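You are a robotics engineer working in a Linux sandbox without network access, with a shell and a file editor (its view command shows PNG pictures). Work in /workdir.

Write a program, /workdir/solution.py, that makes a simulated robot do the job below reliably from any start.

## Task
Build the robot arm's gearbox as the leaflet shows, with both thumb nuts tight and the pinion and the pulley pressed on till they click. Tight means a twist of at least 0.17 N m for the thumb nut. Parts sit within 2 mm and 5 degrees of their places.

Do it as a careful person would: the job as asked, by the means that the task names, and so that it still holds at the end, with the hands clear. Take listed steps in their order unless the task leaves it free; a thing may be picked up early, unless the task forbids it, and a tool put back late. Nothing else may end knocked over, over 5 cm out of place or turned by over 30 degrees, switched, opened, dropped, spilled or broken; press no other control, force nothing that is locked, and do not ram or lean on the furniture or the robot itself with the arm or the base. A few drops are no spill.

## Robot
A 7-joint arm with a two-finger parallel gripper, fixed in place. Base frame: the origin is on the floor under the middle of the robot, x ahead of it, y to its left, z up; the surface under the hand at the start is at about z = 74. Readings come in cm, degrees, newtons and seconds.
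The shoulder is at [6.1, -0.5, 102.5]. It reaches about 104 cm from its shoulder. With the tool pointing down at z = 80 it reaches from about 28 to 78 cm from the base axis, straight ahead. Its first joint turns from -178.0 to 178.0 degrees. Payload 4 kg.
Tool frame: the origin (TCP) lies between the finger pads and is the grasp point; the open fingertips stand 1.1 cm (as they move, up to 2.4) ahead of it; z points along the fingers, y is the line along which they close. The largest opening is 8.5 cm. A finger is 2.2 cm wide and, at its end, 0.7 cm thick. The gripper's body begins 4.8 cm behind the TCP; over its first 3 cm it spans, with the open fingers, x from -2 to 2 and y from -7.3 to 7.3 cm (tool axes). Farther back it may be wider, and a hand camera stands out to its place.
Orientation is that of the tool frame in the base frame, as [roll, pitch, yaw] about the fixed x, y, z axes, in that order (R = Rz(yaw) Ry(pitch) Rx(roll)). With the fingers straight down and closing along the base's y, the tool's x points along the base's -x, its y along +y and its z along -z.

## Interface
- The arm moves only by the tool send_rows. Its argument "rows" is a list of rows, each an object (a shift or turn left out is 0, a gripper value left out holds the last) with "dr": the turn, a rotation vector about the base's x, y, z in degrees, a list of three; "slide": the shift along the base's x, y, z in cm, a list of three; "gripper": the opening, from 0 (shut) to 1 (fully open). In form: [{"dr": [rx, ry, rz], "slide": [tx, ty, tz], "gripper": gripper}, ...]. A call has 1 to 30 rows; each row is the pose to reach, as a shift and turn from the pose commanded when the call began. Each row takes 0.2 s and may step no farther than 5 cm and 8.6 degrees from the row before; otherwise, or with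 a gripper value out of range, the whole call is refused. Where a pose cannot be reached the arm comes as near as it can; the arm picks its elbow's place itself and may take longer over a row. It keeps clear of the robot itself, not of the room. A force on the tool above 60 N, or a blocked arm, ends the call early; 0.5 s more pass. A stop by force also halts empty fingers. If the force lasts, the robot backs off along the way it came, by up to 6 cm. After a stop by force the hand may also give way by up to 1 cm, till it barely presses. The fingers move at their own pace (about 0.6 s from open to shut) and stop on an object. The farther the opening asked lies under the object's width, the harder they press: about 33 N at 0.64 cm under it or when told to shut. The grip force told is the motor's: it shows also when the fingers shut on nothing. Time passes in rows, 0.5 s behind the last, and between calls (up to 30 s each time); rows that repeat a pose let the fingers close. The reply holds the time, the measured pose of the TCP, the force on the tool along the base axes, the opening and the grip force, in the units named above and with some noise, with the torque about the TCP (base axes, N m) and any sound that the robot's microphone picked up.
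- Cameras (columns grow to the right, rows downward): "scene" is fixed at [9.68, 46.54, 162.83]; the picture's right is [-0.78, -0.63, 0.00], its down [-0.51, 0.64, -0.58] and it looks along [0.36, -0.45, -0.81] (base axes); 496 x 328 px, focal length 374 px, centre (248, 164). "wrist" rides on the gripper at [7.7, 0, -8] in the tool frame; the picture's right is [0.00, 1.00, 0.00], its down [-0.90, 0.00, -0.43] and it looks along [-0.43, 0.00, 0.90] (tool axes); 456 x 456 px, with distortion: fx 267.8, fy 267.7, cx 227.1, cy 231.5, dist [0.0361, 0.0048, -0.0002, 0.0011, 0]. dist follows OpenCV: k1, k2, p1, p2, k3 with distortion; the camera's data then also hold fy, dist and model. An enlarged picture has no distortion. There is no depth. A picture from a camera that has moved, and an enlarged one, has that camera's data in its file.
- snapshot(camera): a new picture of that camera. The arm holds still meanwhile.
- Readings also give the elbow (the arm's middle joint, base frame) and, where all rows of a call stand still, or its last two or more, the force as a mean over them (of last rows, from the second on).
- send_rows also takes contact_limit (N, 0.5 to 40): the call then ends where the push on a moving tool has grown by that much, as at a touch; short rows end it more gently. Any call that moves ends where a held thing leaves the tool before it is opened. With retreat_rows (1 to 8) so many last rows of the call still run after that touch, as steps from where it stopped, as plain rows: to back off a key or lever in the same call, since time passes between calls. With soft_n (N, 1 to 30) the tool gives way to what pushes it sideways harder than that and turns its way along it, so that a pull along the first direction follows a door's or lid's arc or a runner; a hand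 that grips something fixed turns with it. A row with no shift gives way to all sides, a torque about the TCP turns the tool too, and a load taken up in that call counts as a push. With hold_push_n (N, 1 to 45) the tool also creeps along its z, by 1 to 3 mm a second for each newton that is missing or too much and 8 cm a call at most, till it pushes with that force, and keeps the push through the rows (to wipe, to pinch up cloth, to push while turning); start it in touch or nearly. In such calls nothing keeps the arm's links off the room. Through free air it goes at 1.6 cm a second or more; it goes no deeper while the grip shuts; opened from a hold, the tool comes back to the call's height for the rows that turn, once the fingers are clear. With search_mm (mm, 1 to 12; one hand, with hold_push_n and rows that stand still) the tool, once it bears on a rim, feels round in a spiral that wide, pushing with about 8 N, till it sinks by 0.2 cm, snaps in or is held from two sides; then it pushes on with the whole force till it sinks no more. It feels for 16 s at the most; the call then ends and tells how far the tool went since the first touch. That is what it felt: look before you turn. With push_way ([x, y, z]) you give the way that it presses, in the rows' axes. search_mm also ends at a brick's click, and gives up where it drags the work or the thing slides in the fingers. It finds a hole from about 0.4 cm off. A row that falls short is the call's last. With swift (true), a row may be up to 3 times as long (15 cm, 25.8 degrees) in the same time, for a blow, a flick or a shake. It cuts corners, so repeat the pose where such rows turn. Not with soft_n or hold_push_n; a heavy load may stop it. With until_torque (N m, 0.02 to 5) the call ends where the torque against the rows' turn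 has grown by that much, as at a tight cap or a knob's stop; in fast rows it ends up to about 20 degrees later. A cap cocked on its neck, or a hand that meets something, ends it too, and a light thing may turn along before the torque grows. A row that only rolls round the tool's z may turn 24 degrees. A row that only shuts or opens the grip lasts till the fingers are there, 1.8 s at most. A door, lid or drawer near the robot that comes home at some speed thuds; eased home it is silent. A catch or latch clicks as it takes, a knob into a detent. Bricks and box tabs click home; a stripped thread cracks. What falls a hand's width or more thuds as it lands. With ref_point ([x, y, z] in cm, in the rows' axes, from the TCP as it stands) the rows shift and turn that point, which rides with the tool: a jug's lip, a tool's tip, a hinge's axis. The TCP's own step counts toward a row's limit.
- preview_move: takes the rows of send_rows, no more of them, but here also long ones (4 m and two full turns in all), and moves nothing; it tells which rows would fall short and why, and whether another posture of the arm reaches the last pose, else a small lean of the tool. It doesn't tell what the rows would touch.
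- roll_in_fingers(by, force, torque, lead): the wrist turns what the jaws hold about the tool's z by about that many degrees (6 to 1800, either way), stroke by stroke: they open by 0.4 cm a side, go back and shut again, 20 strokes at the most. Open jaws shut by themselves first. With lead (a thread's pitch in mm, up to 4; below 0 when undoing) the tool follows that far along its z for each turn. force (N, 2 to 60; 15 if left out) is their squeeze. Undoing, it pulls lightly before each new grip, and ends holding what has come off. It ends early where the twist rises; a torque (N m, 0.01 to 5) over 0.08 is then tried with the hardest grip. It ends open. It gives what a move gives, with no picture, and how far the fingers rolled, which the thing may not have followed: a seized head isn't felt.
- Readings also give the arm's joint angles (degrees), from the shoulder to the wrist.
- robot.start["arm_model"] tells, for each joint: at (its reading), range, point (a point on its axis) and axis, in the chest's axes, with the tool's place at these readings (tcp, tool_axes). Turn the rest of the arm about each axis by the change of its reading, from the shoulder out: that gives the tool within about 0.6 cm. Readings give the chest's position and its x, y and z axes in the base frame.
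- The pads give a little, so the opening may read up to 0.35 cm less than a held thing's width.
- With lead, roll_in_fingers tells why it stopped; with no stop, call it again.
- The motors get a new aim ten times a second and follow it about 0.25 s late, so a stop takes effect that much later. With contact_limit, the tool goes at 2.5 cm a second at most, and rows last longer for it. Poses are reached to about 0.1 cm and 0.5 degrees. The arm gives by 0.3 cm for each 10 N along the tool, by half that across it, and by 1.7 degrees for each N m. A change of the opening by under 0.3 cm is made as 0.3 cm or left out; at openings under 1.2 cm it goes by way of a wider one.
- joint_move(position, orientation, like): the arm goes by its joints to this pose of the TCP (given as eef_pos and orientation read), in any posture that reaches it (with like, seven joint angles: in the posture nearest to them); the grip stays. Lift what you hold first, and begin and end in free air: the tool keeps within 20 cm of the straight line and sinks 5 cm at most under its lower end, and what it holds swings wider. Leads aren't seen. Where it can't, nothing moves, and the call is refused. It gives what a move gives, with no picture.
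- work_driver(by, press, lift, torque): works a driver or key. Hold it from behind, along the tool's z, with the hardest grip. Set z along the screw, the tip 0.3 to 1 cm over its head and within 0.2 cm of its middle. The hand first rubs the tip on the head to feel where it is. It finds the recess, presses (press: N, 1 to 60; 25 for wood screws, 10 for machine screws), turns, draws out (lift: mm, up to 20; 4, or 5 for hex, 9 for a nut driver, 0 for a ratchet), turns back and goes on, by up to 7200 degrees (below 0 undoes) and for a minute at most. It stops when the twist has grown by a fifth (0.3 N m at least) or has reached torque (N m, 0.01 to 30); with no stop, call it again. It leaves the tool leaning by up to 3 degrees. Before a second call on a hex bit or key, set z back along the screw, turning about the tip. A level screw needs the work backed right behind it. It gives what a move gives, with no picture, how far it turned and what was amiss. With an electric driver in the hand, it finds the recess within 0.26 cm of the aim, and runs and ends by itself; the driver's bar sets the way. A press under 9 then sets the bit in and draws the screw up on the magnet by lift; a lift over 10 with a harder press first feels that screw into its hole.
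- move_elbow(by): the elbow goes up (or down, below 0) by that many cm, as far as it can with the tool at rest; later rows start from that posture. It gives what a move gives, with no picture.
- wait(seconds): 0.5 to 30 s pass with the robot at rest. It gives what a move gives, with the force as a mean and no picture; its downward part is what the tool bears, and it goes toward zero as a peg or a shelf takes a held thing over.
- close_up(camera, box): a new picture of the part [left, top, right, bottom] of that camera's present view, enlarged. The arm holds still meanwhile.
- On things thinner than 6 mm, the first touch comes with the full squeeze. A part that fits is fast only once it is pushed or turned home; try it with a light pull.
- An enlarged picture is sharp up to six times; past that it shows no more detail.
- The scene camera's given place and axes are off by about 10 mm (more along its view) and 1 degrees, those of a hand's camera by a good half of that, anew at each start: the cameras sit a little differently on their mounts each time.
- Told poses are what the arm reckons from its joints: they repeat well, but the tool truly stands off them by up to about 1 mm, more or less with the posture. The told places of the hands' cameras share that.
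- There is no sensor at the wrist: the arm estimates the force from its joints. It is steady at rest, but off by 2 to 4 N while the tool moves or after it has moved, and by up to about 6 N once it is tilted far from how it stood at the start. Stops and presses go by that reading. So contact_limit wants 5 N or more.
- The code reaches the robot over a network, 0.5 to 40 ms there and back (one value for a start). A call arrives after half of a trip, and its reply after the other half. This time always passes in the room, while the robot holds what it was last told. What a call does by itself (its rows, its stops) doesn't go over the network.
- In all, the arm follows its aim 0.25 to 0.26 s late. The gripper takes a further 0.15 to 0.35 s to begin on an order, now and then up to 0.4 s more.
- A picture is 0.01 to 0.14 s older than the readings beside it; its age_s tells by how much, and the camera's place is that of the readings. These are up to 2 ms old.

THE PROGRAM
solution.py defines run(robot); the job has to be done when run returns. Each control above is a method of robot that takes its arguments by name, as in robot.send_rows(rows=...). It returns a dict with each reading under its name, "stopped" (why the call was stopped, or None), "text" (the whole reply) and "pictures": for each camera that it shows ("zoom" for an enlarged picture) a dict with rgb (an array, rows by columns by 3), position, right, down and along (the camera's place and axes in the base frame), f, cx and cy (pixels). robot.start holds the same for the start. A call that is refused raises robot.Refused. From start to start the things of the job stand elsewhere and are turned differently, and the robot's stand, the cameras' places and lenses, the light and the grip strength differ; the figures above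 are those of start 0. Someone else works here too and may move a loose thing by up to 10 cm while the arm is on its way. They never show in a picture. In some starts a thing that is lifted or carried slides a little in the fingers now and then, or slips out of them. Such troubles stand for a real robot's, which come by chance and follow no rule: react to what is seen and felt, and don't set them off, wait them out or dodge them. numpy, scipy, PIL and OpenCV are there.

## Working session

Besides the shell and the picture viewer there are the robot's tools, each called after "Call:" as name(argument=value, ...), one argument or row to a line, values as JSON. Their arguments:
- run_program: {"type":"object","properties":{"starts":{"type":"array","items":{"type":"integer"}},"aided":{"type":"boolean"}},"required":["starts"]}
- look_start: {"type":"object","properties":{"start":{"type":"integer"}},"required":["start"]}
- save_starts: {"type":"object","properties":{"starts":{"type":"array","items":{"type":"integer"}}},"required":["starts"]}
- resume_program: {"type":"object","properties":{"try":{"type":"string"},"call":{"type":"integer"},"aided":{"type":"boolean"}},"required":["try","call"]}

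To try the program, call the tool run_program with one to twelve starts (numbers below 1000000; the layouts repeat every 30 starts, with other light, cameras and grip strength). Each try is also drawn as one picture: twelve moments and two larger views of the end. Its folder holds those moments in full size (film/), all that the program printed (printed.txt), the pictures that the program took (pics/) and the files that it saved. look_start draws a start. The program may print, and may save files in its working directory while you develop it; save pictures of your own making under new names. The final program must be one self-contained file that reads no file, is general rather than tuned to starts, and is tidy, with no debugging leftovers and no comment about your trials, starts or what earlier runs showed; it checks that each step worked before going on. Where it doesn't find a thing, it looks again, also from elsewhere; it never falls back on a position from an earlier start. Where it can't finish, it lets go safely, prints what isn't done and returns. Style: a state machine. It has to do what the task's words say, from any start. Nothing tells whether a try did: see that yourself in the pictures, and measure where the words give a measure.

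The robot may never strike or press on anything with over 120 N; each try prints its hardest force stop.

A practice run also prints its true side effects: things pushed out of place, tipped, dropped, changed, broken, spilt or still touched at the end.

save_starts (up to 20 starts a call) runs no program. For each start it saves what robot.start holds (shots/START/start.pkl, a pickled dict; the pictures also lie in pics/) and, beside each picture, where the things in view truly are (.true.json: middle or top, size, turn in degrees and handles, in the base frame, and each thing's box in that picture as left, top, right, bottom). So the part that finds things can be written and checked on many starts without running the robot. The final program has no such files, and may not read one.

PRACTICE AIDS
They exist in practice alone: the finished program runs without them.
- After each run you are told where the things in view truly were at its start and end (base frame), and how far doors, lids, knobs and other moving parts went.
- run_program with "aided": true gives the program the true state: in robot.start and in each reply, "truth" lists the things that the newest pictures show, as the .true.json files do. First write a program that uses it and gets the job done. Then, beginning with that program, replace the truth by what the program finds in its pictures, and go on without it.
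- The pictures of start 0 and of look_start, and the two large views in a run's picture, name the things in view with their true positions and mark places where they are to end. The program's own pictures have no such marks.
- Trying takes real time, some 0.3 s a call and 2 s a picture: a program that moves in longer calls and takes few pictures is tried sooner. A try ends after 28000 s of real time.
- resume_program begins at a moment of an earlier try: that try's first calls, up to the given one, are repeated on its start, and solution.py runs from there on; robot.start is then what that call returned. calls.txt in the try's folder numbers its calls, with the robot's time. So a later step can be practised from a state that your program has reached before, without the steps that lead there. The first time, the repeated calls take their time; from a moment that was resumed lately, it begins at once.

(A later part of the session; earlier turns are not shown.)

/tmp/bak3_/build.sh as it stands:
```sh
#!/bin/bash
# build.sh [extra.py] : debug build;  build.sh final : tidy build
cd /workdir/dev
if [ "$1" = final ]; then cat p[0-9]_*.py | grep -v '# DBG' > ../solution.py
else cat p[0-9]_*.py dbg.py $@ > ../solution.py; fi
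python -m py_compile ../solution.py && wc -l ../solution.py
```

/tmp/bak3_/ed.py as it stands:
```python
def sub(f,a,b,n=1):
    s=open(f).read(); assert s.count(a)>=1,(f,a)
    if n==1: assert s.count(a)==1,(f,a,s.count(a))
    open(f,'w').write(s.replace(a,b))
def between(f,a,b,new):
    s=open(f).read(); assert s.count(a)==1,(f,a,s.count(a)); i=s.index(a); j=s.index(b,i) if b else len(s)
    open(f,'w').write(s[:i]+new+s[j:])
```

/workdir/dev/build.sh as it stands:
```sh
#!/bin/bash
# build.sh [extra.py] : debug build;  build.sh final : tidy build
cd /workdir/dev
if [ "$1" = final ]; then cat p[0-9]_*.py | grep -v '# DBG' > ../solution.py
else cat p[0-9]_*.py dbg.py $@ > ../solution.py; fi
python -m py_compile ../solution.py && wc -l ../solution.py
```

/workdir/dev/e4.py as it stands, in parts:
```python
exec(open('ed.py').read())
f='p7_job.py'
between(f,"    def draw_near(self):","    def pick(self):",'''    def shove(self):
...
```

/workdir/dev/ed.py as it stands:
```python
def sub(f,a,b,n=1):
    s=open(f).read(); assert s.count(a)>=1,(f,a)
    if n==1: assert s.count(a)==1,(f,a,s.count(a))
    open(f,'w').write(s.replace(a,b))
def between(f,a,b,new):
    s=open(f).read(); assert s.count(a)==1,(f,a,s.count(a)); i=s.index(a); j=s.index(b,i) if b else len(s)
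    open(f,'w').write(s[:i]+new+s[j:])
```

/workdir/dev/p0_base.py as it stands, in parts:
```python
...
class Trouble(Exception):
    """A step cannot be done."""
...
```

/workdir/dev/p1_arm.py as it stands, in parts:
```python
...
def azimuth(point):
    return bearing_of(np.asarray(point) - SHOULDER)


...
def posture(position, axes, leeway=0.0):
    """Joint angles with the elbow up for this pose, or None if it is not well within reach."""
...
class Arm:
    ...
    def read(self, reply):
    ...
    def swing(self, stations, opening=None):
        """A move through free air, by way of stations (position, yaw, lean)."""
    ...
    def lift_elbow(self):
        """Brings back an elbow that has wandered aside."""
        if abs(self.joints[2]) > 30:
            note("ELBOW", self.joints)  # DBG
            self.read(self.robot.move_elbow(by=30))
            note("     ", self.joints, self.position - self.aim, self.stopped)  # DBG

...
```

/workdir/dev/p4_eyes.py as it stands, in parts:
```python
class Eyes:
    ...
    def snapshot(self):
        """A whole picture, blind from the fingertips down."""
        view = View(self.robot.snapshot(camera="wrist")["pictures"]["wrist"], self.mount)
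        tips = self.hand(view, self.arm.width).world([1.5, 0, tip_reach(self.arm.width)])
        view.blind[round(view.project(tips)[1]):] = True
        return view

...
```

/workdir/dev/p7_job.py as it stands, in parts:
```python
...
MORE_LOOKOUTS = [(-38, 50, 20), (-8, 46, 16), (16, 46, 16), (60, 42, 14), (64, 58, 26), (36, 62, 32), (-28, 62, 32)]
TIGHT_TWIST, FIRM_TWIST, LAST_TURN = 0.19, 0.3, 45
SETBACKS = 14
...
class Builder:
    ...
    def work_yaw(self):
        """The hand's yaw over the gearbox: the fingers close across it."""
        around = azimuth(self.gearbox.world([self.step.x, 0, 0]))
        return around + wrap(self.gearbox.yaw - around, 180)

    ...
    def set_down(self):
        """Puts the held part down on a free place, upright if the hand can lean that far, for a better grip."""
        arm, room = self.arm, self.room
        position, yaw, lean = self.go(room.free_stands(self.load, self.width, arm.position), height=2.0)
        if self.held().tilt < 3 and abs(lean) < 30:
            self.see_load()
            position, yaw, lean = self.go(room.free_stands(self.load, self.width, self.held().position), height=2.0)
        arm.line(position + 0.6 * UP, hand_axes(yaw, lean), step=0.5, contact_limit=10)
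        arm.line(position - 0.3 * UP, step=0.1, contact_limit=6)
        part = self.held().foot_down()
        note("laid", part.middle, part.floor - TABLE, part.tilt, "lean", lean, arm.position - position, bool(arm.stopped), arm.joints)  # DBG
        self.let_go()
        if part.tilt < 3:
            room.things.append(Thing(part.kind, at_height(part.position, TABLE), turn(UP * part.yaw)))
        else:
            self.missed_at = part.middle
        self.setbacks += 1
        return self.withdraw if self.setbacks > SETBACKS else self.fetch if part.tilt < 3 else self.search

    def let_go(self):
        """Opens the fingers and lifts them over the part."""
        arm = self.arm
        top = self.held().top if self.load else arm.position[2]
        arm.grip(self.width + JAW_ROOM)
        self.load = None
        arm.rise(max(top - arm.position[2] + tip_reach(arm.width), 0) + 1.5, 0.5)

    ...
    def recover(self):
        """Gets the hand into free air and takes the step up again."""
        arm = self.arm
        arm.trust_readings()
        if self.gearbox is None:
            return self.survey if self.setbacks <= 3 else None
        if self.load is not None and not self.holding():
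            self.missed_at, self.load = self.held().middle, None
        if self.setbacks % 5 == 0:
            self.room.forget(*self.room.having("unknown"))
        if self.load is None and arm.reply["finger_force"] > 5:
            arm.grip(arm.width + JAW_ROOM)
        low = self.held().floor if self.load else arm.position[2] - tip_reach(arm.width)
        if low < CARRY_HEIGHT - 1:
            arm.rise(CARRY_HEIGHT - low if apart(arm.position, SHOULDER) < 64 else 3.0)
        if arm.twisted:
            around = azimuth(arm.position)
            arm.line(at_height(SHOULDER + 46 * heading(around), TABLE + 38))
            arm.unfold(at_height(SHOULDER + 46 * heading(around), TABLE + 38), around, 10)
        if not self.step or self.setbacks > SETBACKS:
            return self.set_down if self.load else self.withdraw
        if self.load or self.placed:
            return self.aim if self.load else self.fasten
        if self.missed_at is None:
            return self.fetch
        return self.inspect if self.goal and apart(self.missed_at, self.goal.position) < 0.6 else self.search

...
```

```bash
cd /workdir/runs; for d in 034*; do echo "== $d"; grep -E "\] (roll|last turn|nut truth|    )" $d/log.txt | cut -c1-200; done; echo; tail -90 034_start42/log.txt | grep -v ELBOW | cut -c1-220 | head -50
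```

```text
== 034_start2
[96]     [-0.03  0.    0.14]
[102]     [ 0.06  0.09 -0.03]
[310]     [-0.09 -0.35 -0.09]
[371] roll [52.5  33.42 88.18] F [0.1 0.3 0. ] M [-0.01, -0.01, 0.13] w 3.24 ['fingers rolled: 860.0', 'strokes: 6']
[371]     [0.12 0.   0.39]
[373] roll [52.46 33.4  87.96] F [ 0.8  0.3 -1. ] M [0.0, 0.2, 0.07] w 3.24 ['fingers rolled: 900.0', 'strokes: 6']
[373]     [ 0.08 -0.02  0.17]
[375] roll [52.49 33.4  87.84] F [ 0.6  0.9 -0.3] M [0.12, 0.1, 0.07] w 3.20 ['fingers rolled: 373.0', 'strokes: 5', 'stopped: the twist at the wrist rose to the torque asked for']
[375]     [ 0.11 -0.02  0.05]
[376] nut truth [(39.0, [52.5, 33.4, 85.6])] [171.0, 171.0]
[378] last turn [52.36 33.45 87.86] F [ 0.1  0.4 -1. ] M [0.26, -0.04, 0.09] w 3.20 ['fingers rolled: 2.0', 'strokes: 2', 'stopped: the twist at the wrist rose to the torque asked for']
[379] nut truth [(33.0, [52.5, 33.4, 85.6])] [171.0, 171.0]
[401] roll [34.28 36.23 88.15] F [ 1.  -0.4 -0.9] M [0.13, 0.22, -0.04] w 3.20 ['fingers rolled: 870.0', 'strokes: 6']
[401]     [ 0.02 -0.08  0.36]
[403] roll [34.25 36.19 88.04] F [ 0.7 -0.5 -0.9] M [0.23, -0.11, 0.12] w 3.20 ['fingers rolled: 900.0', 'strokes: 6']
[403]     [-0.01 -0.12  0.25]
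[405] roll [34.26 36.23 87.84] F [ 1.1  0.1 -0.1] M [0.06, 0.01, 0.16] w 3.20 ['fingers rolled: 374.0', 'strokes: 5', 'stopped: the twist at the wrist rose to the torque asked for']
[405]     [ 0.   -0.08  0.05]
[406] nut truth [(-63.0, [34.3, 36.2, 85.6])] [171.0, 171.0]
[408] last turn [34.17 36.25 87.77] F [ 0.8 -0.3 -1.4] M [0.24, 0.03, 0.17] w 3.20 ['fingers rolled: 1.0', 'strokes: 2', 'stopped: the twist at the wrist rose to the torque asked for']
[409] nut truth [(-70.0, [34.3, 36.2, 85.6])] [171.0, 171.0]
[467]     [0.02 0.07 0.1 ]
[468]     [ 0.01  0.08 -0.04]
== 034_start42
[79]     [-0.18 -0.16  0.11]
[85]     [ 0.09  0.11 -0.01]
[142]     [ 0.03  0.05 -0.05]
[278]     [-0.05 -0.01 -0.1 ]
[306]       [  9.7  50.8 -16.1  76.1  26.7  41.5 143.7] [ 0.02  0.   -0.  ] None
[343]       [-8.3 24.  15.7 68.5 -8.  72.5  5.7] [ 0.11 -0.    0.03] None
[350]       [-22.2  46.6  15.4  65.3 -11.7  69.4 -79.3] [ 0.06  0.02 -0.01] None
[372] roll [64.14  4.33 88.13] F [0.4 0.  3.5] M [-0.06, 0.36, -0.09] w 3.28 ['fingers rolled: 900.0', 'strokes: 6']
[372]     [ 0.1  -0.01  0.37]
[374] roll [64.13  4.31 87.95] F [ 0.  -1.5  4.9] M [0.12, 0.09, 0.04] w 3.28 ['fingers rolled: 900.0', 'strokes: 6']
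[374]     [ 0.09 -0.03  0.19]
[376] roll [64.12  4.34 87.84] F [0.  1.1 4.7] M [-0.37, 0.17, 0.05] w 3.36 ['fingers rolled: 373.0', 'strokes: 5', 'stopped: the twist at the wrist rose to the torque asked for']
[376]     [0.08 0.   0.08]
[377] nut truth [(-130.0, [64.1, 4.4, 85.6])] [176.0, 176.0]
[379] last turn [64.05  4.34 87.75] F [-1.1 -0.4  3.7] M [-0.03, 0.05, -0.02] w 3.28 ['fingers rolled: 45.0', 'strokes: 1']
[380] nut truth [(-133.0, [64.1, 4.4, 85.6])] [176.0, 176.0]
[402] roll [45.76  5.74 88.26] F [-0.8  0.2  3.2] M [-0.17, 0.02, -0.04] w 3.36 ['fingers rolled: 930.0', 'strokes: 6']
[402]     [0.07 0.07 0.5 ]
[404] roll [45.74  5.78 88.06] F [-1.1  1.1  2.8] M [-0.33, -0.02, -0.03] w 3.25 ['fingers rolled: 900.0', 'strokes: 6']
[404]     [0.05 0.11 0.3 ]
[406] roll [45.75  5.73 87.99] F [-0.1 -1.5  3.4] M [-0.03, 0.15, -0.02] w 3.25 ['fingers rolled: 322.0', 'strokes: 4', 'stopped: the twist at the wrist rose to the torque asked for']
[406]     [0.06 0.06 0.23]
[407] nut truth [(-20.0, [45.7, 5.8, 85.6])] [176.0, 176.0]
[409] last turn [45.67  5.72 87.73] F [-0.7 -0.2  2.9] M [-0.12, -0.02, 0.05] w 3.28 ['fingers rolled: 45.0', 'strokes: 2']
[410] nut truth [(-23.0, [45.7, 5.8, 85.6])] [176.0, 176.0]
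== 034_start46
[81]       [ 31.   40.  -10.2  78.3   7.5  62.2  81.2] [-0.03  0.03 -0.02] None
[103]     [ 0.01  0.   -0.01]
[377]       [-30.6  56.7  -7.7  86.9 -68.5  39.8 125.3] [-0.02  0.02  0.01] None
[383]       [-13.7  65.2  20.2  59.1 -53.1  80.9 -48.4] [ 0.05  0.01 -0.01] None
[394]       [  2.7  49.3  21.7  60.8 -16.9  72.7 -76.9] [ 0.01 -0.    0.05] None
[416] roll [57.33  0.33 87.99] F [0.1 0.5 0.7] M [-0.11, 0.06, 0.07] w 3.24 ['fingers rolled: 1000.0', 'strokes: 6']
[416]     [-0.12  0.01  0.22]
[418] roll [57.34  0.29 87.75] F [-0.4 -0.5  0.8] M [0.14, 0.12, 0.01] w 3.24 ['fingers rolled: 900.0', 'strokes: 6']
[418]     [-0.11 -0.03 -0.02]
[420] roll [57.43  0.3  87.76] F [0.  0.4 0.6] M [-0.03, -0.04, -0.15] w 3.24 ['fingers rolled: 270.0', 'strokes: 4', 'stopped: the twist at the wrist rose to the torque asked for']
[420]     [-0.02 -0.02 -0.01]
[421] nut truth [(-42.0, [57.4, 0.3, 85.6])] [75.0, 75.0]
[423] last turn [57.41  0.3  87.76] F [-0.2  0.2 -0.5] M [-0.05, -0.02, -0.03] w 3.28 ['fingers rolled: 45.0', 'strokes: 1']
[424] nut truth [(-45.0, [57.4, 0.3, 85.6])] [75.0, 75.0]
[447] roll [62.12 18.03 88.03] F [ 0.3 -0.1 -0.8] M [0.21, 0.16, 0.05] w 3.24 ['fingers rolled: 960.0', 'strokes: 6']
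[447]     [-0.08 -0.06  0.26]
[449] roll [62.27 18.05 87.68] F [-0.3 -1.2  0.9] M [0.22, 0.24, -0.04] w 3.24 ['fingers rolled: 900.0', 'strokes: 6']
[449]     [ 0.07 -0.04 -0.09]
[451] roll [62.28 18.08 87.64] F [ 1.2  0.9 -0.4] M [-0.21, 0.3, 0.1] w 3.24 ['fingers rolled: 296.0', 'strokes: 4', 'stopped: the twist at the wrist rose to the torque asked for']
[451]     [ 0.08 -0.01 -0.13]
[452] nut truth [] [75.0, 75.0]
[454] last turn [62.23 18.1  87.8 ] F [ 0.2 -1.2 -2.1] M [0.11, 0.1, -0.04] w 3.28 ['fingers rolled: 45.0', 'strokes: 2']
[455] nut truth [] [75.0, 75.0]
[514]     [0.09 0.04 0.06]
== 034_start6
[9]       [ 35.7  18.8 -17.3  79.2   7.7  60.   -5.6] [-0.02 -0.04  0.04] None
[70]       [ 44.9  55.1  17.2  77.8  36.   22.6 -75.2] [ 0.01 -0.02  0.02] None
[79]       [ 15.4  65.7  -3.3  57.7 -36.   74.9 124.1] [0.05 0.03 0.04] None
[85]       [ 46.5  53.7  22.8  66.2 -20.1  63.7  -4.4] [ 0.04 -0.    0.05] None
[104]     [ 0.05 -0.02 -0.03]
[110]       [ 16.4  35.3  13.   86.9  -8.8  58.8 -31.2] [0.06 0.02 0.02] None
[356]     [-0.01 -0.02  0.41]
[359] roll [45.68 27.61 88.19] F [ 0.2 -1.8 -0.6] M [0.28, 0.0, -0.01] w 3.20 ['fingers rolled: 980.0', 'strokes: 6']
[359]     [-0.09  0.02  0.42]
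[361] roll [45.65 27.59 88.09] F [ 0.7 -1.3  0.3] M [0.23, 0.05, 0.03] w 3.20 ['fingers rolled: 900.0', 'strokes: 6']
[361]     [-0.12 -0.    0.32]
[363] roll [45.69 27.58 88.2 ] F [ 0.2 -1.  -0.2] M [0.2, -0.04, -0.01] w 3.20 ['fingers rolled: 271.0', 'strokes: 4', 'stopped: the twist at the wrist rose to the torque asked for']
[363]     [-0.08 -0.01  0.43]
[364] nut truth [] [-89.0, -89.0]
[366] last turn [45.75 27.53 87.8 ] F [-0.6 -1.9  0.1] M [0.28, -0.24, -0.03] w 3.20 ['fingers rolled: 2.0', 'strokes: 2', 'stopped: the twist at the wrist rose to the torque asked for']
[367] nut truth [] [-89.0, -89.0]
[389] roll [46.17  9.19 88.3 ] F [ 1.  -1.8  1. ] M [0.34, 0.03, -0.13] w 3.20 ['fingers rolled: 1020.0', 'strokes: 6']
[389]     [-0.05 -0.03  0.55]
[391] roll [46.05  9.19 88.29] F [ 1.1 -2.1  1.5] M [0.41, -0.06, -0.1] w 3.20 ['fingers rolled: 900.0', 'strokes: 6']
[391]     [-0.17 -0.03  0.54]
[393] roll [46.15  9.09 88.33] F [ 0.7 -1.6  1. ] M [0.26, -0.15, 0.02] w 3.20 ['fingers rolled: 251.0', 'strokes: 4', 'stopped: the twist at the wrist rose to the torque asked for']
[393]     [-0.07 -0.13  0.58]
[394] nut truth [(62.0, [46.1, 9.2, 85.6])] [-89.0, -89.0]
[396] last turn [46.18  9.17 87.7 ] F [-0.4 -2.3 -0.3] M [0.48, -0.15, -0.07] w 3.20 ['fingers rolled: 7.0', 'strokes: 2', 'stopped: the twist at the wrist rose to the torque asked for']
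[397] nut truth [(52.0, [46.2, 9.2, 85.6])] [-89.0, -89.0]
[441]     [0.16 0.02 0.08]
[442]     [ 0.16  0.02 -0.03]
== 034_start62
[7]       [ -0.1  -0.5 -37.   98.   -0.6  71.5   1. ] [-0.02 -0.03 -0.01] None
[10]       [ 25.5  20.7 -32.8  79.2  15.3  60.5 -11. ] [-0.03 -0.03 -0.01] None
[96]     [-0.01  0.03  0.11]
[102]     [0.09 0.1  0.06]
[140]     [-0.02 -0.02 -0.02]
[371] roll [52.53 33.79 88.08] F [-0.8  1.2  2.3] M [-0.21, -0.11, -0.07] w 3.28 ['fingers rolled: 860.0', 'strokes: 6']
[371]     [0.01 0.02 0.34]
[373] roll [52.54 33.83 87.85] F [-1.4  0.8 -0.3] M [-0.21, -0.13, -0.22] w 3.23 ['fingers rolled: 900.0', 'strokes: 6']
[373]     [0.02 0.06 0.11]
[375] roll [52.54 33.84 87.81] F [0.5 2.4 1.4] M [-0.28, -0.05, -0.22] w 3.32 ['fingers rolled: 399.0', 'strokes: 5', 'stopped: the twist at the wrist rose to the torque asked for']
[375]     [0.02 0.07 0.07]
[376] nut truth [(50.0, [52.5, 33.8, 85.6])] [172.0, 172.0]
[378] last turn [52.51 33.8  87.78] F [ 0.6  1.7 -0.3] M [-0.25, -0.04, -0.13] w 3.21 ['fingers rolled: 2.0', 'strokes: 2', 'stopped: the twist at the wrist rose to the torque asked for']
[379] nut truth [(41.0, [52.6, 33.8, 85.6])] [172.0, 172.0]
[401] roll [34.3  36.2  88.07] F [-1.1  2.2  1.2] M [-0.34, -0.22, -0.06] w 3.23 ['fingers rolled: 870.0', 'strokes: 6']
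[401]     [-0.04 -0.03  0.32]
[403] roll [34.3  36.17 87.86] F [-1.5  1.1  0.3] M [-0.02, -0.32, -0.18] w 3.23 ['fingers rolled: 900.0', 'strokes: 6']
[403]     [-0.04 -0.06  0.11]
[405] roll [34.3  36.16 87.74] F [-0.4  0.8  0.5] M [0.0, -0.12, 0.02] w 3.21 ['fingers rolled: 398.0', 'strokes: 5', 'stopped: the twist at the wrist rose to the torque asked for']
[405]     [-0.04 -0.07 -0.01]
[406] nut truth [(-69.0, [34.3, 36.2, 85.6])] [173.0, 173.0]
[408] last turn [34.3  36.16 87.73] F [-2.4  1.6 -0.6] M [-0.14, -0.39, -0.17] w 3.23 ['fingers rolled: 9.0', 'strokes: 2', 'stopped: the twist at the wrist rose to the torque asked for']
[409] nut truth [(-88.0, [34.3, 36.2, 85.6])] [173.0, 173.0]
[467]     [0.01 0.1  0.17]
[468]     [0.03 0.14 0.14]
[469]     [-0.    0.17  0.03]
== 034_start68
[80]     [-0.03  0.01  0.07]
[86]     [ 0.02  0.03 -0.02]
[241]       [-74.6  66.9  -9.7  67.9 -38.9  76.1 134.9] [-0.02  0.02  0.02] None
[247]       [-31.7  45.2  22.3  81.3 -18.7  57.1  13.8] [-0.02 -0.    0.01] None
[340]     [-0.01  0.01 -0.08]
[401] roll [57.6  34.62 88.2 ] F [1.6 1.4 0.9] M [-0.29, 0.24, 0.12] w 3.29 ['fingers rolled: 860.0', 'strokes: 6']
[401]     [0.   0.02 0.43]
[403] roll [57.69 34.7  88.14] F [1.5 0.2 0.2] M [-0.12, 0.25, -0.04] w 3.36 ['fingers rolled: 900.0', 'strokes: 6']
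[403]     [0.09 0.1  0.37]
[405] roll [57.64 34.65 88.1 ] F [ 0.6  0.2 -0.7] M [-0.04, 0.05, 0.07] w 3.24 ['fingers rolled: 399.0', 'strokes: 5', 'stopped: the twist at the wrist rose to the torque asked for']
[405]     [0.04 0.05 0.33]
[406] nut truth [] [176.0, 176.0]
[408] last turn [57.62 34.66 87.78] F [0.4 2.1 0.2] M [-0.3, 0.1, -0.16] w 3.29 ['fingers rolled: 45.0', 'strokes: 1']
[409] nut truth [] [176.0, 176.0]
[454] roll [39.25 35.9  88.25] F [1.6 1.  0. ] M [-0.15, 0.27, 0.12] w 3.29 ['fingers rolled: 870.0', 'strokes: 6']
[454]     [-0.08  0.    0.44]
[456] roll [39.29 35.9  88.1 ] F [ 2.2  0.8 -0.8] M [-0.02, 0.46, -0.03] w 3.29 ['fingers rolled: 900.0', 'strokes: 6']
[456]     [-0.04  0.    0.29]
[458] roll [39.25 35.89 88.08] F [ 0.5  0.3 -1.3] M [-0.07, 0.03, 0.05] w 3.36 ['fingers rolled: 394.0', 'strokes: 5', 'stopped: the twist at the wrist rose to the torque asked for']
[458]     [-0.08 -0.01  0.27]
[459] nut truth [(-44.0, [39.2, 35.9, 85.6])] [176.0, 176.0]
[461] last turn [39.28 35.86 87.84] F [0.8 0.8 0.7] M [-0.11, 0.19, 0.0] w 3.29 ['fingers rolled: 45.0', 'strokes: 1']
[462] nut truth [(-46.0, [39.2, 35.9, 85.6])] [176.0, 176.0]
[506]     [ 0.06  0.16 -0.01]

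[384] -- fetch thumb nut 2
[387] look [ 0.02 -0.02  0.01] 0.46 0.77 lean 0.10
[387] -- pick thumb nut 2
[388] grasp Grasp(cost=np.float64(-1.492667847167877), station=(array([ 58.35, -32.4 ,  76.86]), np.float64(330.3943183281714), 0), width=2.14, opening=3.54) laying (np.float64(0.0), np.float64(0.0)) [-29.2  55.8   5.8  
[391] grip 2.20 [-0.12  0.03  2.93] 0.46
[392] -- aim thumb nut 2
[394] load [-0.12  0.03  2.93] 0.46 firm [0.   0.   0.01] 0.42 sunk [0.   0.   0.01] 0.40
[395] box [ 0.   -0.01  0.  ] -0.10 0.67
[395] peg [ 0.02 -0.03 -0.  ] 0.65
[395] -- insert thumb nut 2
[399] insert [0.   0.01 0.56] [-0.7 -0.4  5.1] True
[400] -- fasten thumb nut 2
[400] -- tighten thumb nut 2
[402] roll [45.76  5.74 88.26] F [-0.8  0.2  3.2] M [-0.17, 0.02, -0.04] w 3.36 ['fingers rolled: 930.0', 'strokes: 6']
[402]     [0.07 0.07 0.5 ]
[404] roll [45.74  5.78 88.06] F [-1.1  1.1  2.8] M [-0.33, -0.02, -0.03] w 3.25 ['fingers rolled: 900.0', 'strokes: 6']
[404]     [0.05 0.11 0.3 ]
[406] roll [45.75  5.73 87.99] F [-0.1 -1.5  3.4] M [-0.03, 0.15, -0.02] w 3.25 ['fingers rolled: 322.0', 'strokes: 4', 'stopped: the twist at the wrist rose to the torque asked for']
[406]     [0.06 0.06 0.23]
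[407] nut truth [(-20.0, [45.7, 5.8, 85.6])] [176.0, 176.0]
[409] last turn [45.67  5.72 87.73] F [-0.7 -0.2  2.9] M [-0.12, -0.02, 0.05] w 3.28 ['fingers rolled: 45.0', 'strokes: 2']
[410] nut truth [(-23.0, [45.7, 5.8, 85.6])] [176.0, 176.0]
[412] -- fasten thumb nut 2
[412] -- check thumb nut 2
[412] TROUBLE the hand has no way to its place None T [([64.1, 4.4, 85.6], 0, [-9.2, -0.1, 11.6]), ([45.7, 5.8, 85.6], 0, [9.3, -0.1, 11.6])]
[412] -- recover thumb nut 2
[412] -- fasten thumb nut 2
[412] -- check thumb nut 2
[412] TROUBLE the hand has no way to its place None T [([64.1, 4.4, 85.6], 0, [-9.2, -0.1, 11.6]), ([45.7, 5.8, 85.6], 0, [9.3, -0.1, 11.6])]
[412] -- recover thumb nut 2
[412] -- fasten thumb nut 2
[412] -- check thumb nut 2
[412] TROUBLE the hand has no way to its place None T [([64.1, 4.4, 85.6], 0, [-9.2, -0.1, 11.6]), ([45.7, 5.8, 85.6], 0, [9.3, -0.1, 11.6])]
[412] -- recover thumb nut 2
[412] -- fasten thumb nut 2
[412] -- check thumb nut 2
[412] TROUBLE the hand has no way to its place None T [([64.1, 4.4, 85.6], 0, [-9.2, -0.1, 11.6]), ([45.7, 5.8, 85.6], 0, [9.3, -0.1, 11.6])]
[412] -- recover thumb nut 2
[412] -- fasten thumb nut 2
[412] -- check thumb nut 2
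[412] TROUBLE the hand has no way to its place None T [([64.1, 4.4, 85.6], 0, [-9.2, -0.1, 11.6]), ([45.7, 5.8, 85.6], 0, [9.3, -0.1, 11.6])]
[412] -- recover thumb nut 2
[412] -- fasten thumb nut 2
[412] -- check thumb nut 2
[412] TROUBLE the hand has no way to its place None T [([64.1, 4.4, 85.6], 0, [-9.2, -0.1, 11.6]), ([45.7, 5.8, 85.6], 0, [9.3, -0.1, 11.6])]
[412] -- recover thumb nut 2
[412] -- fasten thumb nut 2
[412] -- check thumb nut 2
[412] TROUBLE the hand has no way to its place None T [([64.1, 4.4, 85.6], 0, [-9.2, -0.1, 11.6]), ([45.7, 5.8, 85.6], 0, [9.3, -0.1, 11.6])]
[412] -- recover thumb nut 2
```

```bash
cd /workdir/runs; grep -A1 -E "^\[(40[4-9]|41[0-2])\]" 034_start42/replies.txt | cut -c1-420; grep -n -A14 "def swing" ../dev/p1_arm.py | head -5; for d in 026* 027* 030* 034*; do grep -A1 "roll_in_fingers" $d/replies.txt | grep -o "joint angles: \[[^]]*\]" | tr -d '[],' | awk -v d=$d '{if ($9>150 || $9<-150) printf "%s ", $9} END{print d}'; done | head -40
```

```text
[404] roll_in_fingers {'by': 1800, 'force': 15, 'torque': 0.19, 'lead': 1.0}
    clock: 912.5 | eef_pos: [45.74, 5.78, 88.06] | orientation: [-179.5, -0.1, 145.0] | force: [-1.1, 1.1, 2.8] | mean force: [-1.15, 1.0, 2.73] | moment: [-0.33, -0.02, -0.03] | width: 3.25 | finger_force: 0.1 | joint angles: [55.3, 44.1, 76.1, 110.5, -47.2, 65.9, -175.3] | fingers rolled: 900.0 | strokes: 6
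[405] send_rows {'rows': (1, {'slide': [-0.05, -0.11, 0.0], 'dr': [0.35, -0.37, 0.0]})}
    clock: 913.2 | eef_pos: [45.73, 5.65, 88.03] | orientation: [180.0, 0.1, 145.0] | force: [0.0, 0.1, 3.7] | moment: [-0.36, 0.18, -0.03] | width: 3.25 | finger_force: 0.1 | joint angles: [55.7, 44.9, 77.8, 111.1, -48.7, 66.7, -173.5] | joints allow a turn about the tool's z of: [20.0, -360.0]
[406] roll_in_fingers {'by': 1800, 'force': 15, 'torque': 0.19, 'lead': 1.0}
    clock: 951.1 | eef_pos: [45.75, 5.73, 87.99] | orientation: [179.7, -0.1, -125.0] | force: [-0.1, -1.5, 3.4] | mean force: [-0.12, -1.45, 3.45] | moment: [-0.03, 0.15, -0.02] | width: 3.25 | finger_force: 0.1 | joint angles: [41.4, 30.3, 47.8, 110.2, -28.3, 52.2, -104.4] | fingers rolled: 322.0 | strokes: 4 | stopped: the twist at the wrist rose to the torque asked for
[407] snapshot {'camera': 'wrist'}
    taken
[408] send_rows {'rows': (1, {'slide': [-0.06, -0.06, -0.23], 'dr': [-0.09, -0.3, -0.0]})}
    clock: 951.8 | eef_pos: [45.68, 5.67, 87.72] | orientation: [179.7, -0.1, -125.0] | force: [-0.5, -0.7, 2.3] | moment: [-0.23, -0.05, 0.09] | width: 3.25 | finger_force: 0.1 | joint angles: [41.2, 30.5, 47.6, 110.5, -28.6, 51.8, -104.1] | joints allow a turn about the tool's z of: [110.0, -360.0]
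[409] roll_in_fingers {'by': 45, 'force': 15, 'torque': 0.3, 'lead': 1.0}
    clock: 966.0 | eef_pos: [45.67, 5.72, 87.73] | orientation: [-180.0, 0.2, -174.8] | force: [-0.7, -0.2, 2.9] | mean force: [-0.71, -0.29, 2.99] | moment: [-0.12, -0.02, 0.05] | width: 3.28 | finger_force: 0.0 | joint angles: [47.6, 33.9, 58.0, 111.2, -35.5, 54.7, -147.1] | fingers rolled: 45.0 | strokes: 2
[410] snapshot {'camera': 'wrist'}
    taken
[411] send_rows {'rows': (1, {'gripper': 0.42})}
    clock: 967.2 | eef_pos: [45.66, 5.72, 87.73] | orientation: [-180.0, 0.2, -174.8] | force: [-0.7, -0.3, 3.0] | mean force: [-0.7, -0.24, 2.91] | moment: [-0.13, -0.03, 0.06] | width: 3.6 | finger_force: 0.1 | joint angles: [47.6, 33.9, 58.0, 111.2, -35.5, 54.7, -147.1] | joints allow a turn about the tool's z of: [60.0, -360.0]
[412] send_rows {'rows': (8, {'slide': [0.0, 0.0, 3.81], 'dr': [0.0, 0.0, 0.0]})}
    clock: 969.3 | eef_pos: [45.64, 5.7, 91.59] | orientation: [-180.0, 0.2, -174.8] | force: [-1.0, 1.0, 3.3] | moment: [-0.28, 0.06, -0.09] | width: 3.6 | finger_force: 0.1 | joint angles: [50.3, 30.4, 61.5, 108.2, -31.0, 59.9, -150.7] | joints allow a turn about the tool's z of: [60.0, -360.0]
139:    def swing(self, stations, opening=None):
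140-        """A move through free air, by way of stations (position, yaw, lean)."""
141-        poses, start = [], self.station
142-        for end in stations:
143-            if np.linalg.norm(end[0] - start[0]) + abs(wrap(end[1] - start[1])) + abs(end[2] - start[2]) > 0.5:
-163.6 -164.9 -169.3 -169.0 026_start18
-164.3 -164.7 -175.0 -175.4 026_start2
-170.6 -171.0 -174.6 -175.1 026_start33
-175.2 -175.3 -164.9 -165.6 026_start4
-174.1 -172.7 -175.5 -175.1 026_start5
-175.9 -175.2 -175.4 -175.1 026_start6
-172.4 -172.5 -174.1 -173.8 026_start7
-161.9 -163.2 -175.2 -175.0 026_start8
-175.6 -175.7 -175.4 -175.4 027_start30
-175.3 -175.1 -171.2 -171.2 027_start31
027_start39
-163.1 -163.1 -168.3 -168.5 027_start40
-175.3 -175.3 -171.9 -173.0 027_start41
-165.1 -166.6 -175.3 -175.0 027_start42
-175.7 -175.7 -175.4 -175.7 027_start43
-173.4 -172.9 -175.2 -175.1 027_start44
-175.4 -175.4 -175.4 -175.1 027_start45
-174.1 -174.3 -162.7 -163.6 027_start46
-175.5 -175.7 -175.5 -175.0 027_start47
-166.7 -167.4 -170.1 -171.1 027_start49
-174.5 -173.7 -175.3 -175.1 030_start35
-175.3 -174.9 -175.3 -175.1 030_start36
-163.2 -163.7 -175.5 -175.0 030_start38
-175.1 -175.1 -175.4 -175.0 030_start39
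-173.4 -172.5 -175.2 -174.8 030_start44
-165.2 -165.6 -169.6 -169.9 030_start48
-175.2 -175.8 -170.9 -170.8 030_start61
-165.2 -165.0 -174.9 -175.1 030_start62
-165.4 -165.1 -175.2 -175.1 034_start2
-167.7 -166.9 -175.5 -175.3 034_start42
-174.7 -174.4 -162.4 -163.2 034_start46
-175.5 -174.9 -175.5 -175.6 034_start6
-165.0 -165.0 -175.2 -175.0 034_start62
-163.0 -163.2 -175.4 -175.3 034_start68
```

```bash
cd /workdir; cat > solution.py <<'EOF'
import numpy as np
def run(robot):
    last = [robot.start]
    home = np.array([64.06, 4.35, 87.76])
    def do(name, **k):
        last[0] = getattr(robot, name)(**k); return last[0]
    def fast(deg):
        n = int(abs(deg) // 7) + 1
        return do("send_rows", rows=[{"dr": [0, 0, deg * (k + 1) / n]} for k in range(n)])
    def face(yaw):
        fast((yaw - last[0]["orientation"][2] + 180) % 360 - 180)
        do("send_rows", rows=[{"slide": (home - last[0]["eef_pos"]).tolist()}])
    def show(tag):
        r = last[0]
        nut = [t for c in ("wrist", "scene") for t in robot.snapshot(camera=c).get("truth", []) if t["name"] == "thumb nut" and t["centre"][2] > 80]
        print(tag, "nut", [t["yaw"] for t in nut], "hand", r["orientation"][2], (r["stopped"] or "")[:9], [l[-12:] for l in r["text"].split("\n") if "heard" in l or "rolled" in l or "strokes" in l])
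    grip = lambda g: do("send_rows", rows=[{"gripper": g}])
    def loosen():
        face(140); grip(0); fast(80); grip(0.42); face(180); show("loosened")
    show("start")
    for k in range(4):
        face(200); do("roll_in_fingers", by=60, force=60, torque=0.33, lead=1.0); show("hard roll")
    loosen()
    for torque in (0.05, 0.09, 0.13, 0.17, 0.19, 0.22):
        face(200); do("roll_in_fingers", by=120, force=15, torque=torque, lead=1.0); show("roll %.2f" % torque)
    loosen()
    face(200); do("roll_in_fingers", by=120, force=15, torque=0.19, lead=1.0); show("roll 0.19")
    for k in range(3):
        face(200); grip(0); do("send_rows", rows=[{"dr": [0, 0, -2.0 * (k + 1)]} for k in range(30)]); show("rows"); grip(0.42)
EOF
```

```text
(no output)
```

Call:
resume_program(
  try="034_start42",
  call=376,
  aided=true,
)

```text
start 42: the program ran to its end; ended at 1029 s after 96 calls; force stops 0; side effects: none; picture: runs/035_start42/film.png
truly, at the start (base frame, cm): gearbox frame middle [55.1, 5.2, 80.0], turned 176.0 degrees; steel axle middle [49.3, -11.1, 77.3], turned -76.0 degrees; steel axle middle [50.4, -15.4, 77.3], turned -76.0 degrees; steel axle middle [51.5, -19.7, 77.3], turned -76.0 degrees; double gear middle [49.1, 37.1, 75.1], turned -49.0 degrees; double gear middle [49.4, 15.4, 75.1], turned -1.0 degrees; output gear middle [73.1, 6.5, 76.0], turned -165.0 degrees; short spacer middle [42.3, -20.1, 74.6], turned -153.0 degrees; short spacer middle [64.4, -13.4, 74.6], turned -72.0 degrees; long spacer middle [64.8, -3.4, 75.2], turned 170.0 degrees; pillar middle [70.9, -3.3, 75.8], turned 108.0 degrees; pillar middle [65.0, -23.3, 75.8], turned 54.0 degrees; gearbox bridge middle [69.1, 18.0, 74.5], turned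 0.0 degrees; ball bearing middle [76.6, 32.9, 74.5], turned 3.0 degrees; motor pinion middle [55.3, 23.4, 74.7], turned -36.0 degrees; thumb nut middle [64.0, -18.4, 74.7], turned -136.0 degrees
truly, at the end (base frame, cm): gearbox frame middle [55.0, 5.0, 80.0], turned 175.0 degrees; steel axle middle [57.2, 4.8, 81.9], turned -53.0 degrees; steel axle middle [53.8, 5.1, 81.9], turned -51.0 degrees; double gear middle [53.8, 5.1, 82.6], turned -113.0 degrees; double gear middle [57.2, 4.8, 81.4], turned -36.0 degrees; gearbox bridge middle [55.0, 5.0, 84.4], turned 175.0 degrees; ball bearing middle [76.6, 32.9, 74.5], turned 3.0 degrees; thumb nut middle [64.2, 4.2, 85.6], turned -135.0 degrees; thumb nut middle [58.3, -32.4, 74.7], turned -35.0 degrees; belt pulley middle [61.7, 26.3, 74.7], turned 157.0 degrees; axle rack middle [50.4, -15.4, 74.9], turned -76.0 degrees; gearbox leaflet middle [91.8, 9.8, 87.3], turned -89.0 degrees
start nut [-130.0, -130.0] hand -24.9 the twist ['olled: 373.0', 'strokes: 5']
hard roll nut [-133.0, -133.0] hand -175.5  ['rolled: 60.0', 'strokes: 1']
hard roll nut [-133.0, -133.0] hand -121.4 the twist ['rolled: 17.0', 'strokes: 2']
hard roll nut [-134.0, -134.0] hand -164.6  ['rolled: 60.0', 'strokes: 2']
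hard roll nut [-135.0, -135.0] hand -164.8  ['rolled: 60.0', 'strokes: 2']
loosened nut [-62.0, -62.0] hand 179.9  []
roll 0.05 nut [-110.0, -110.0] hand -88.4 the twist ['rolled: 40.0', 'strokes: 3']
roll 0.09 nut [-120.0, -120.0] hand -165.8 the twist [' rolled: 1.0', 'strokes: 2']
roll 0.13 nut [-121.0, -121.0] hand -166.1 the twist [' rolled: 1.0', 'strokes: 2']
roll 0.17 nut [-124.0, -124.0] hand -169.6 the twist [' rolled: 2.0', 'strokes: 2']
roll 0.19 nut [-127.0, -127.0] hand -171.7 the twist [' rolled: 2.0', 'strokes: 2']
roll 0.22 nut [-129.0, -129.0] hand -175.0 the twist [' rolled: 2.0', 'strokes: 2']
loosened nut [-59.0, -59.0] hand 179.9  []
roll 0.19 nut [-131.0, -131.0] hand -87.0 the twist ['rolled: 62.0', 'strokes: 3']
rows nut [-133.0, -133.0] hand 146.9  []
rows nut [-135.0, -135.0] hand 146.4  []
rows nut [-135.0, -135.0] hand 146.9  []
```

```bash
cd /workdir/dev; python - <<'EOF'
exec(open('ed.py').read())
sub('p7_job.py', 'TIGHT_TWIST, FIRM_TWIST, LAST_TURN = 0.19, 0.3, 45', 'TIGHT_TWIST, FIRM_TWIST, LAST_TURN = 0.19, 0.32, 60')
sub('p7_job.py', '''        self.let_go()
        if not self.fast:
            raise Trouble("the thumb nut does not get tight")''', '''        self.let_go()
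        arm.swing([(arm.aim, self.work_yaw(), 0)])
        arm.lift_elbow()
        if not self.fast:
            raise Trouble("the thumb nut does not get tight")''')
sub('p7_job.py', '''        if arm.twisted:
            around = azimuth(arm.position)''', '''        if arm.twisted or posture(arm.position, arm.axes, leeway=0.8) is None:
            around = azimuth(arm.position)''')
EOF
grep -n -A14 "def swing" p1_arm.py; grep -n -A22 "def recover" p7_job.py
```

```text
139:    def swing(self, stations, opening=None):
140-        """A move through free air, by way of stations (position, yaw, lean)."""
141-        poses, start = [], self.station
142-        for end in stations:
143-            if np.linalg.norm(end[0] - start[0]) + abs(wrap(end[1] - start[1])) + abs(end[2] - start[2]) > 0.5:
144-                poses += arc(start, end)
145-                poses.append(poses[-1])
146-                start = (end[0], azimuth(end[0]) + wrap(end[1] - azimuth(end[0])), end[2])
147-        poses[-1:] = [(end[0], hand_axes(*end[1:]))]
148-        parts = math.ceil(len(poses) / 24)
149-        done = all(self.follow(poses[len(poses) * k // parts:len(poses) * (k + 1) // parts], opening)
150-                   for k in range(parts))
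151-        self.trust_readings(0.3 if np.linalg.norm(self.position - self.aim) < 0.3 else 0.0)
152-        return done
153-
630:    def recover(self):
631-        """Gets the hand into free air and takes the step up again."""
632-        arm = self.arm
633-        arm.trust_readings()
634-        if self.gearbox is None:
635-            return self.survey if self.setbacks <= 3 else None
636-        if self.load is not None and not self.holding():
637-            self.missed_at, self.load = self.held().middle, None
638-        if self.setbacks % 5 == 0:
639-            self.room.forget(*self.room.having("unknown"))
640-        if self.load is None and arm.reply["finger_force"] > 5:
641-            arm.grip(arm.width + JAW_ROOM)
642-        low = self.held().floor if self.load else arm.position[2] - tip_reach(arm.width)
643-        if low < CARRY_HEIGHT - 1:
644-            arm.rise(CARRY_HEIGHT - low if apart(arm.position, SHOULDER) < 64 else 3.0)
645-        if arm.twisted or posture(arm.position, arm.axes, leeway=0.8) is None:
646-            around = azimuth(arm.position)
647-            arm.line(at_height(SHOULDER + 46 * heading(around), TABLE + 38))
648-            arm.unfold(at_height(SHOULDER + 46 * heading(around), TABLE + 38), around, 10)
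649-        if not self.step or self.setbacks > SETBACKS:
650-            return self.set_down if self.load else self.withdraw
651-        if self.load or self.placed:
652-            return self.aim if self.load else self.fasten
```

```bash
cd /workdir/dev; ./build.sh
```

```text
2200 ../solution.py
```

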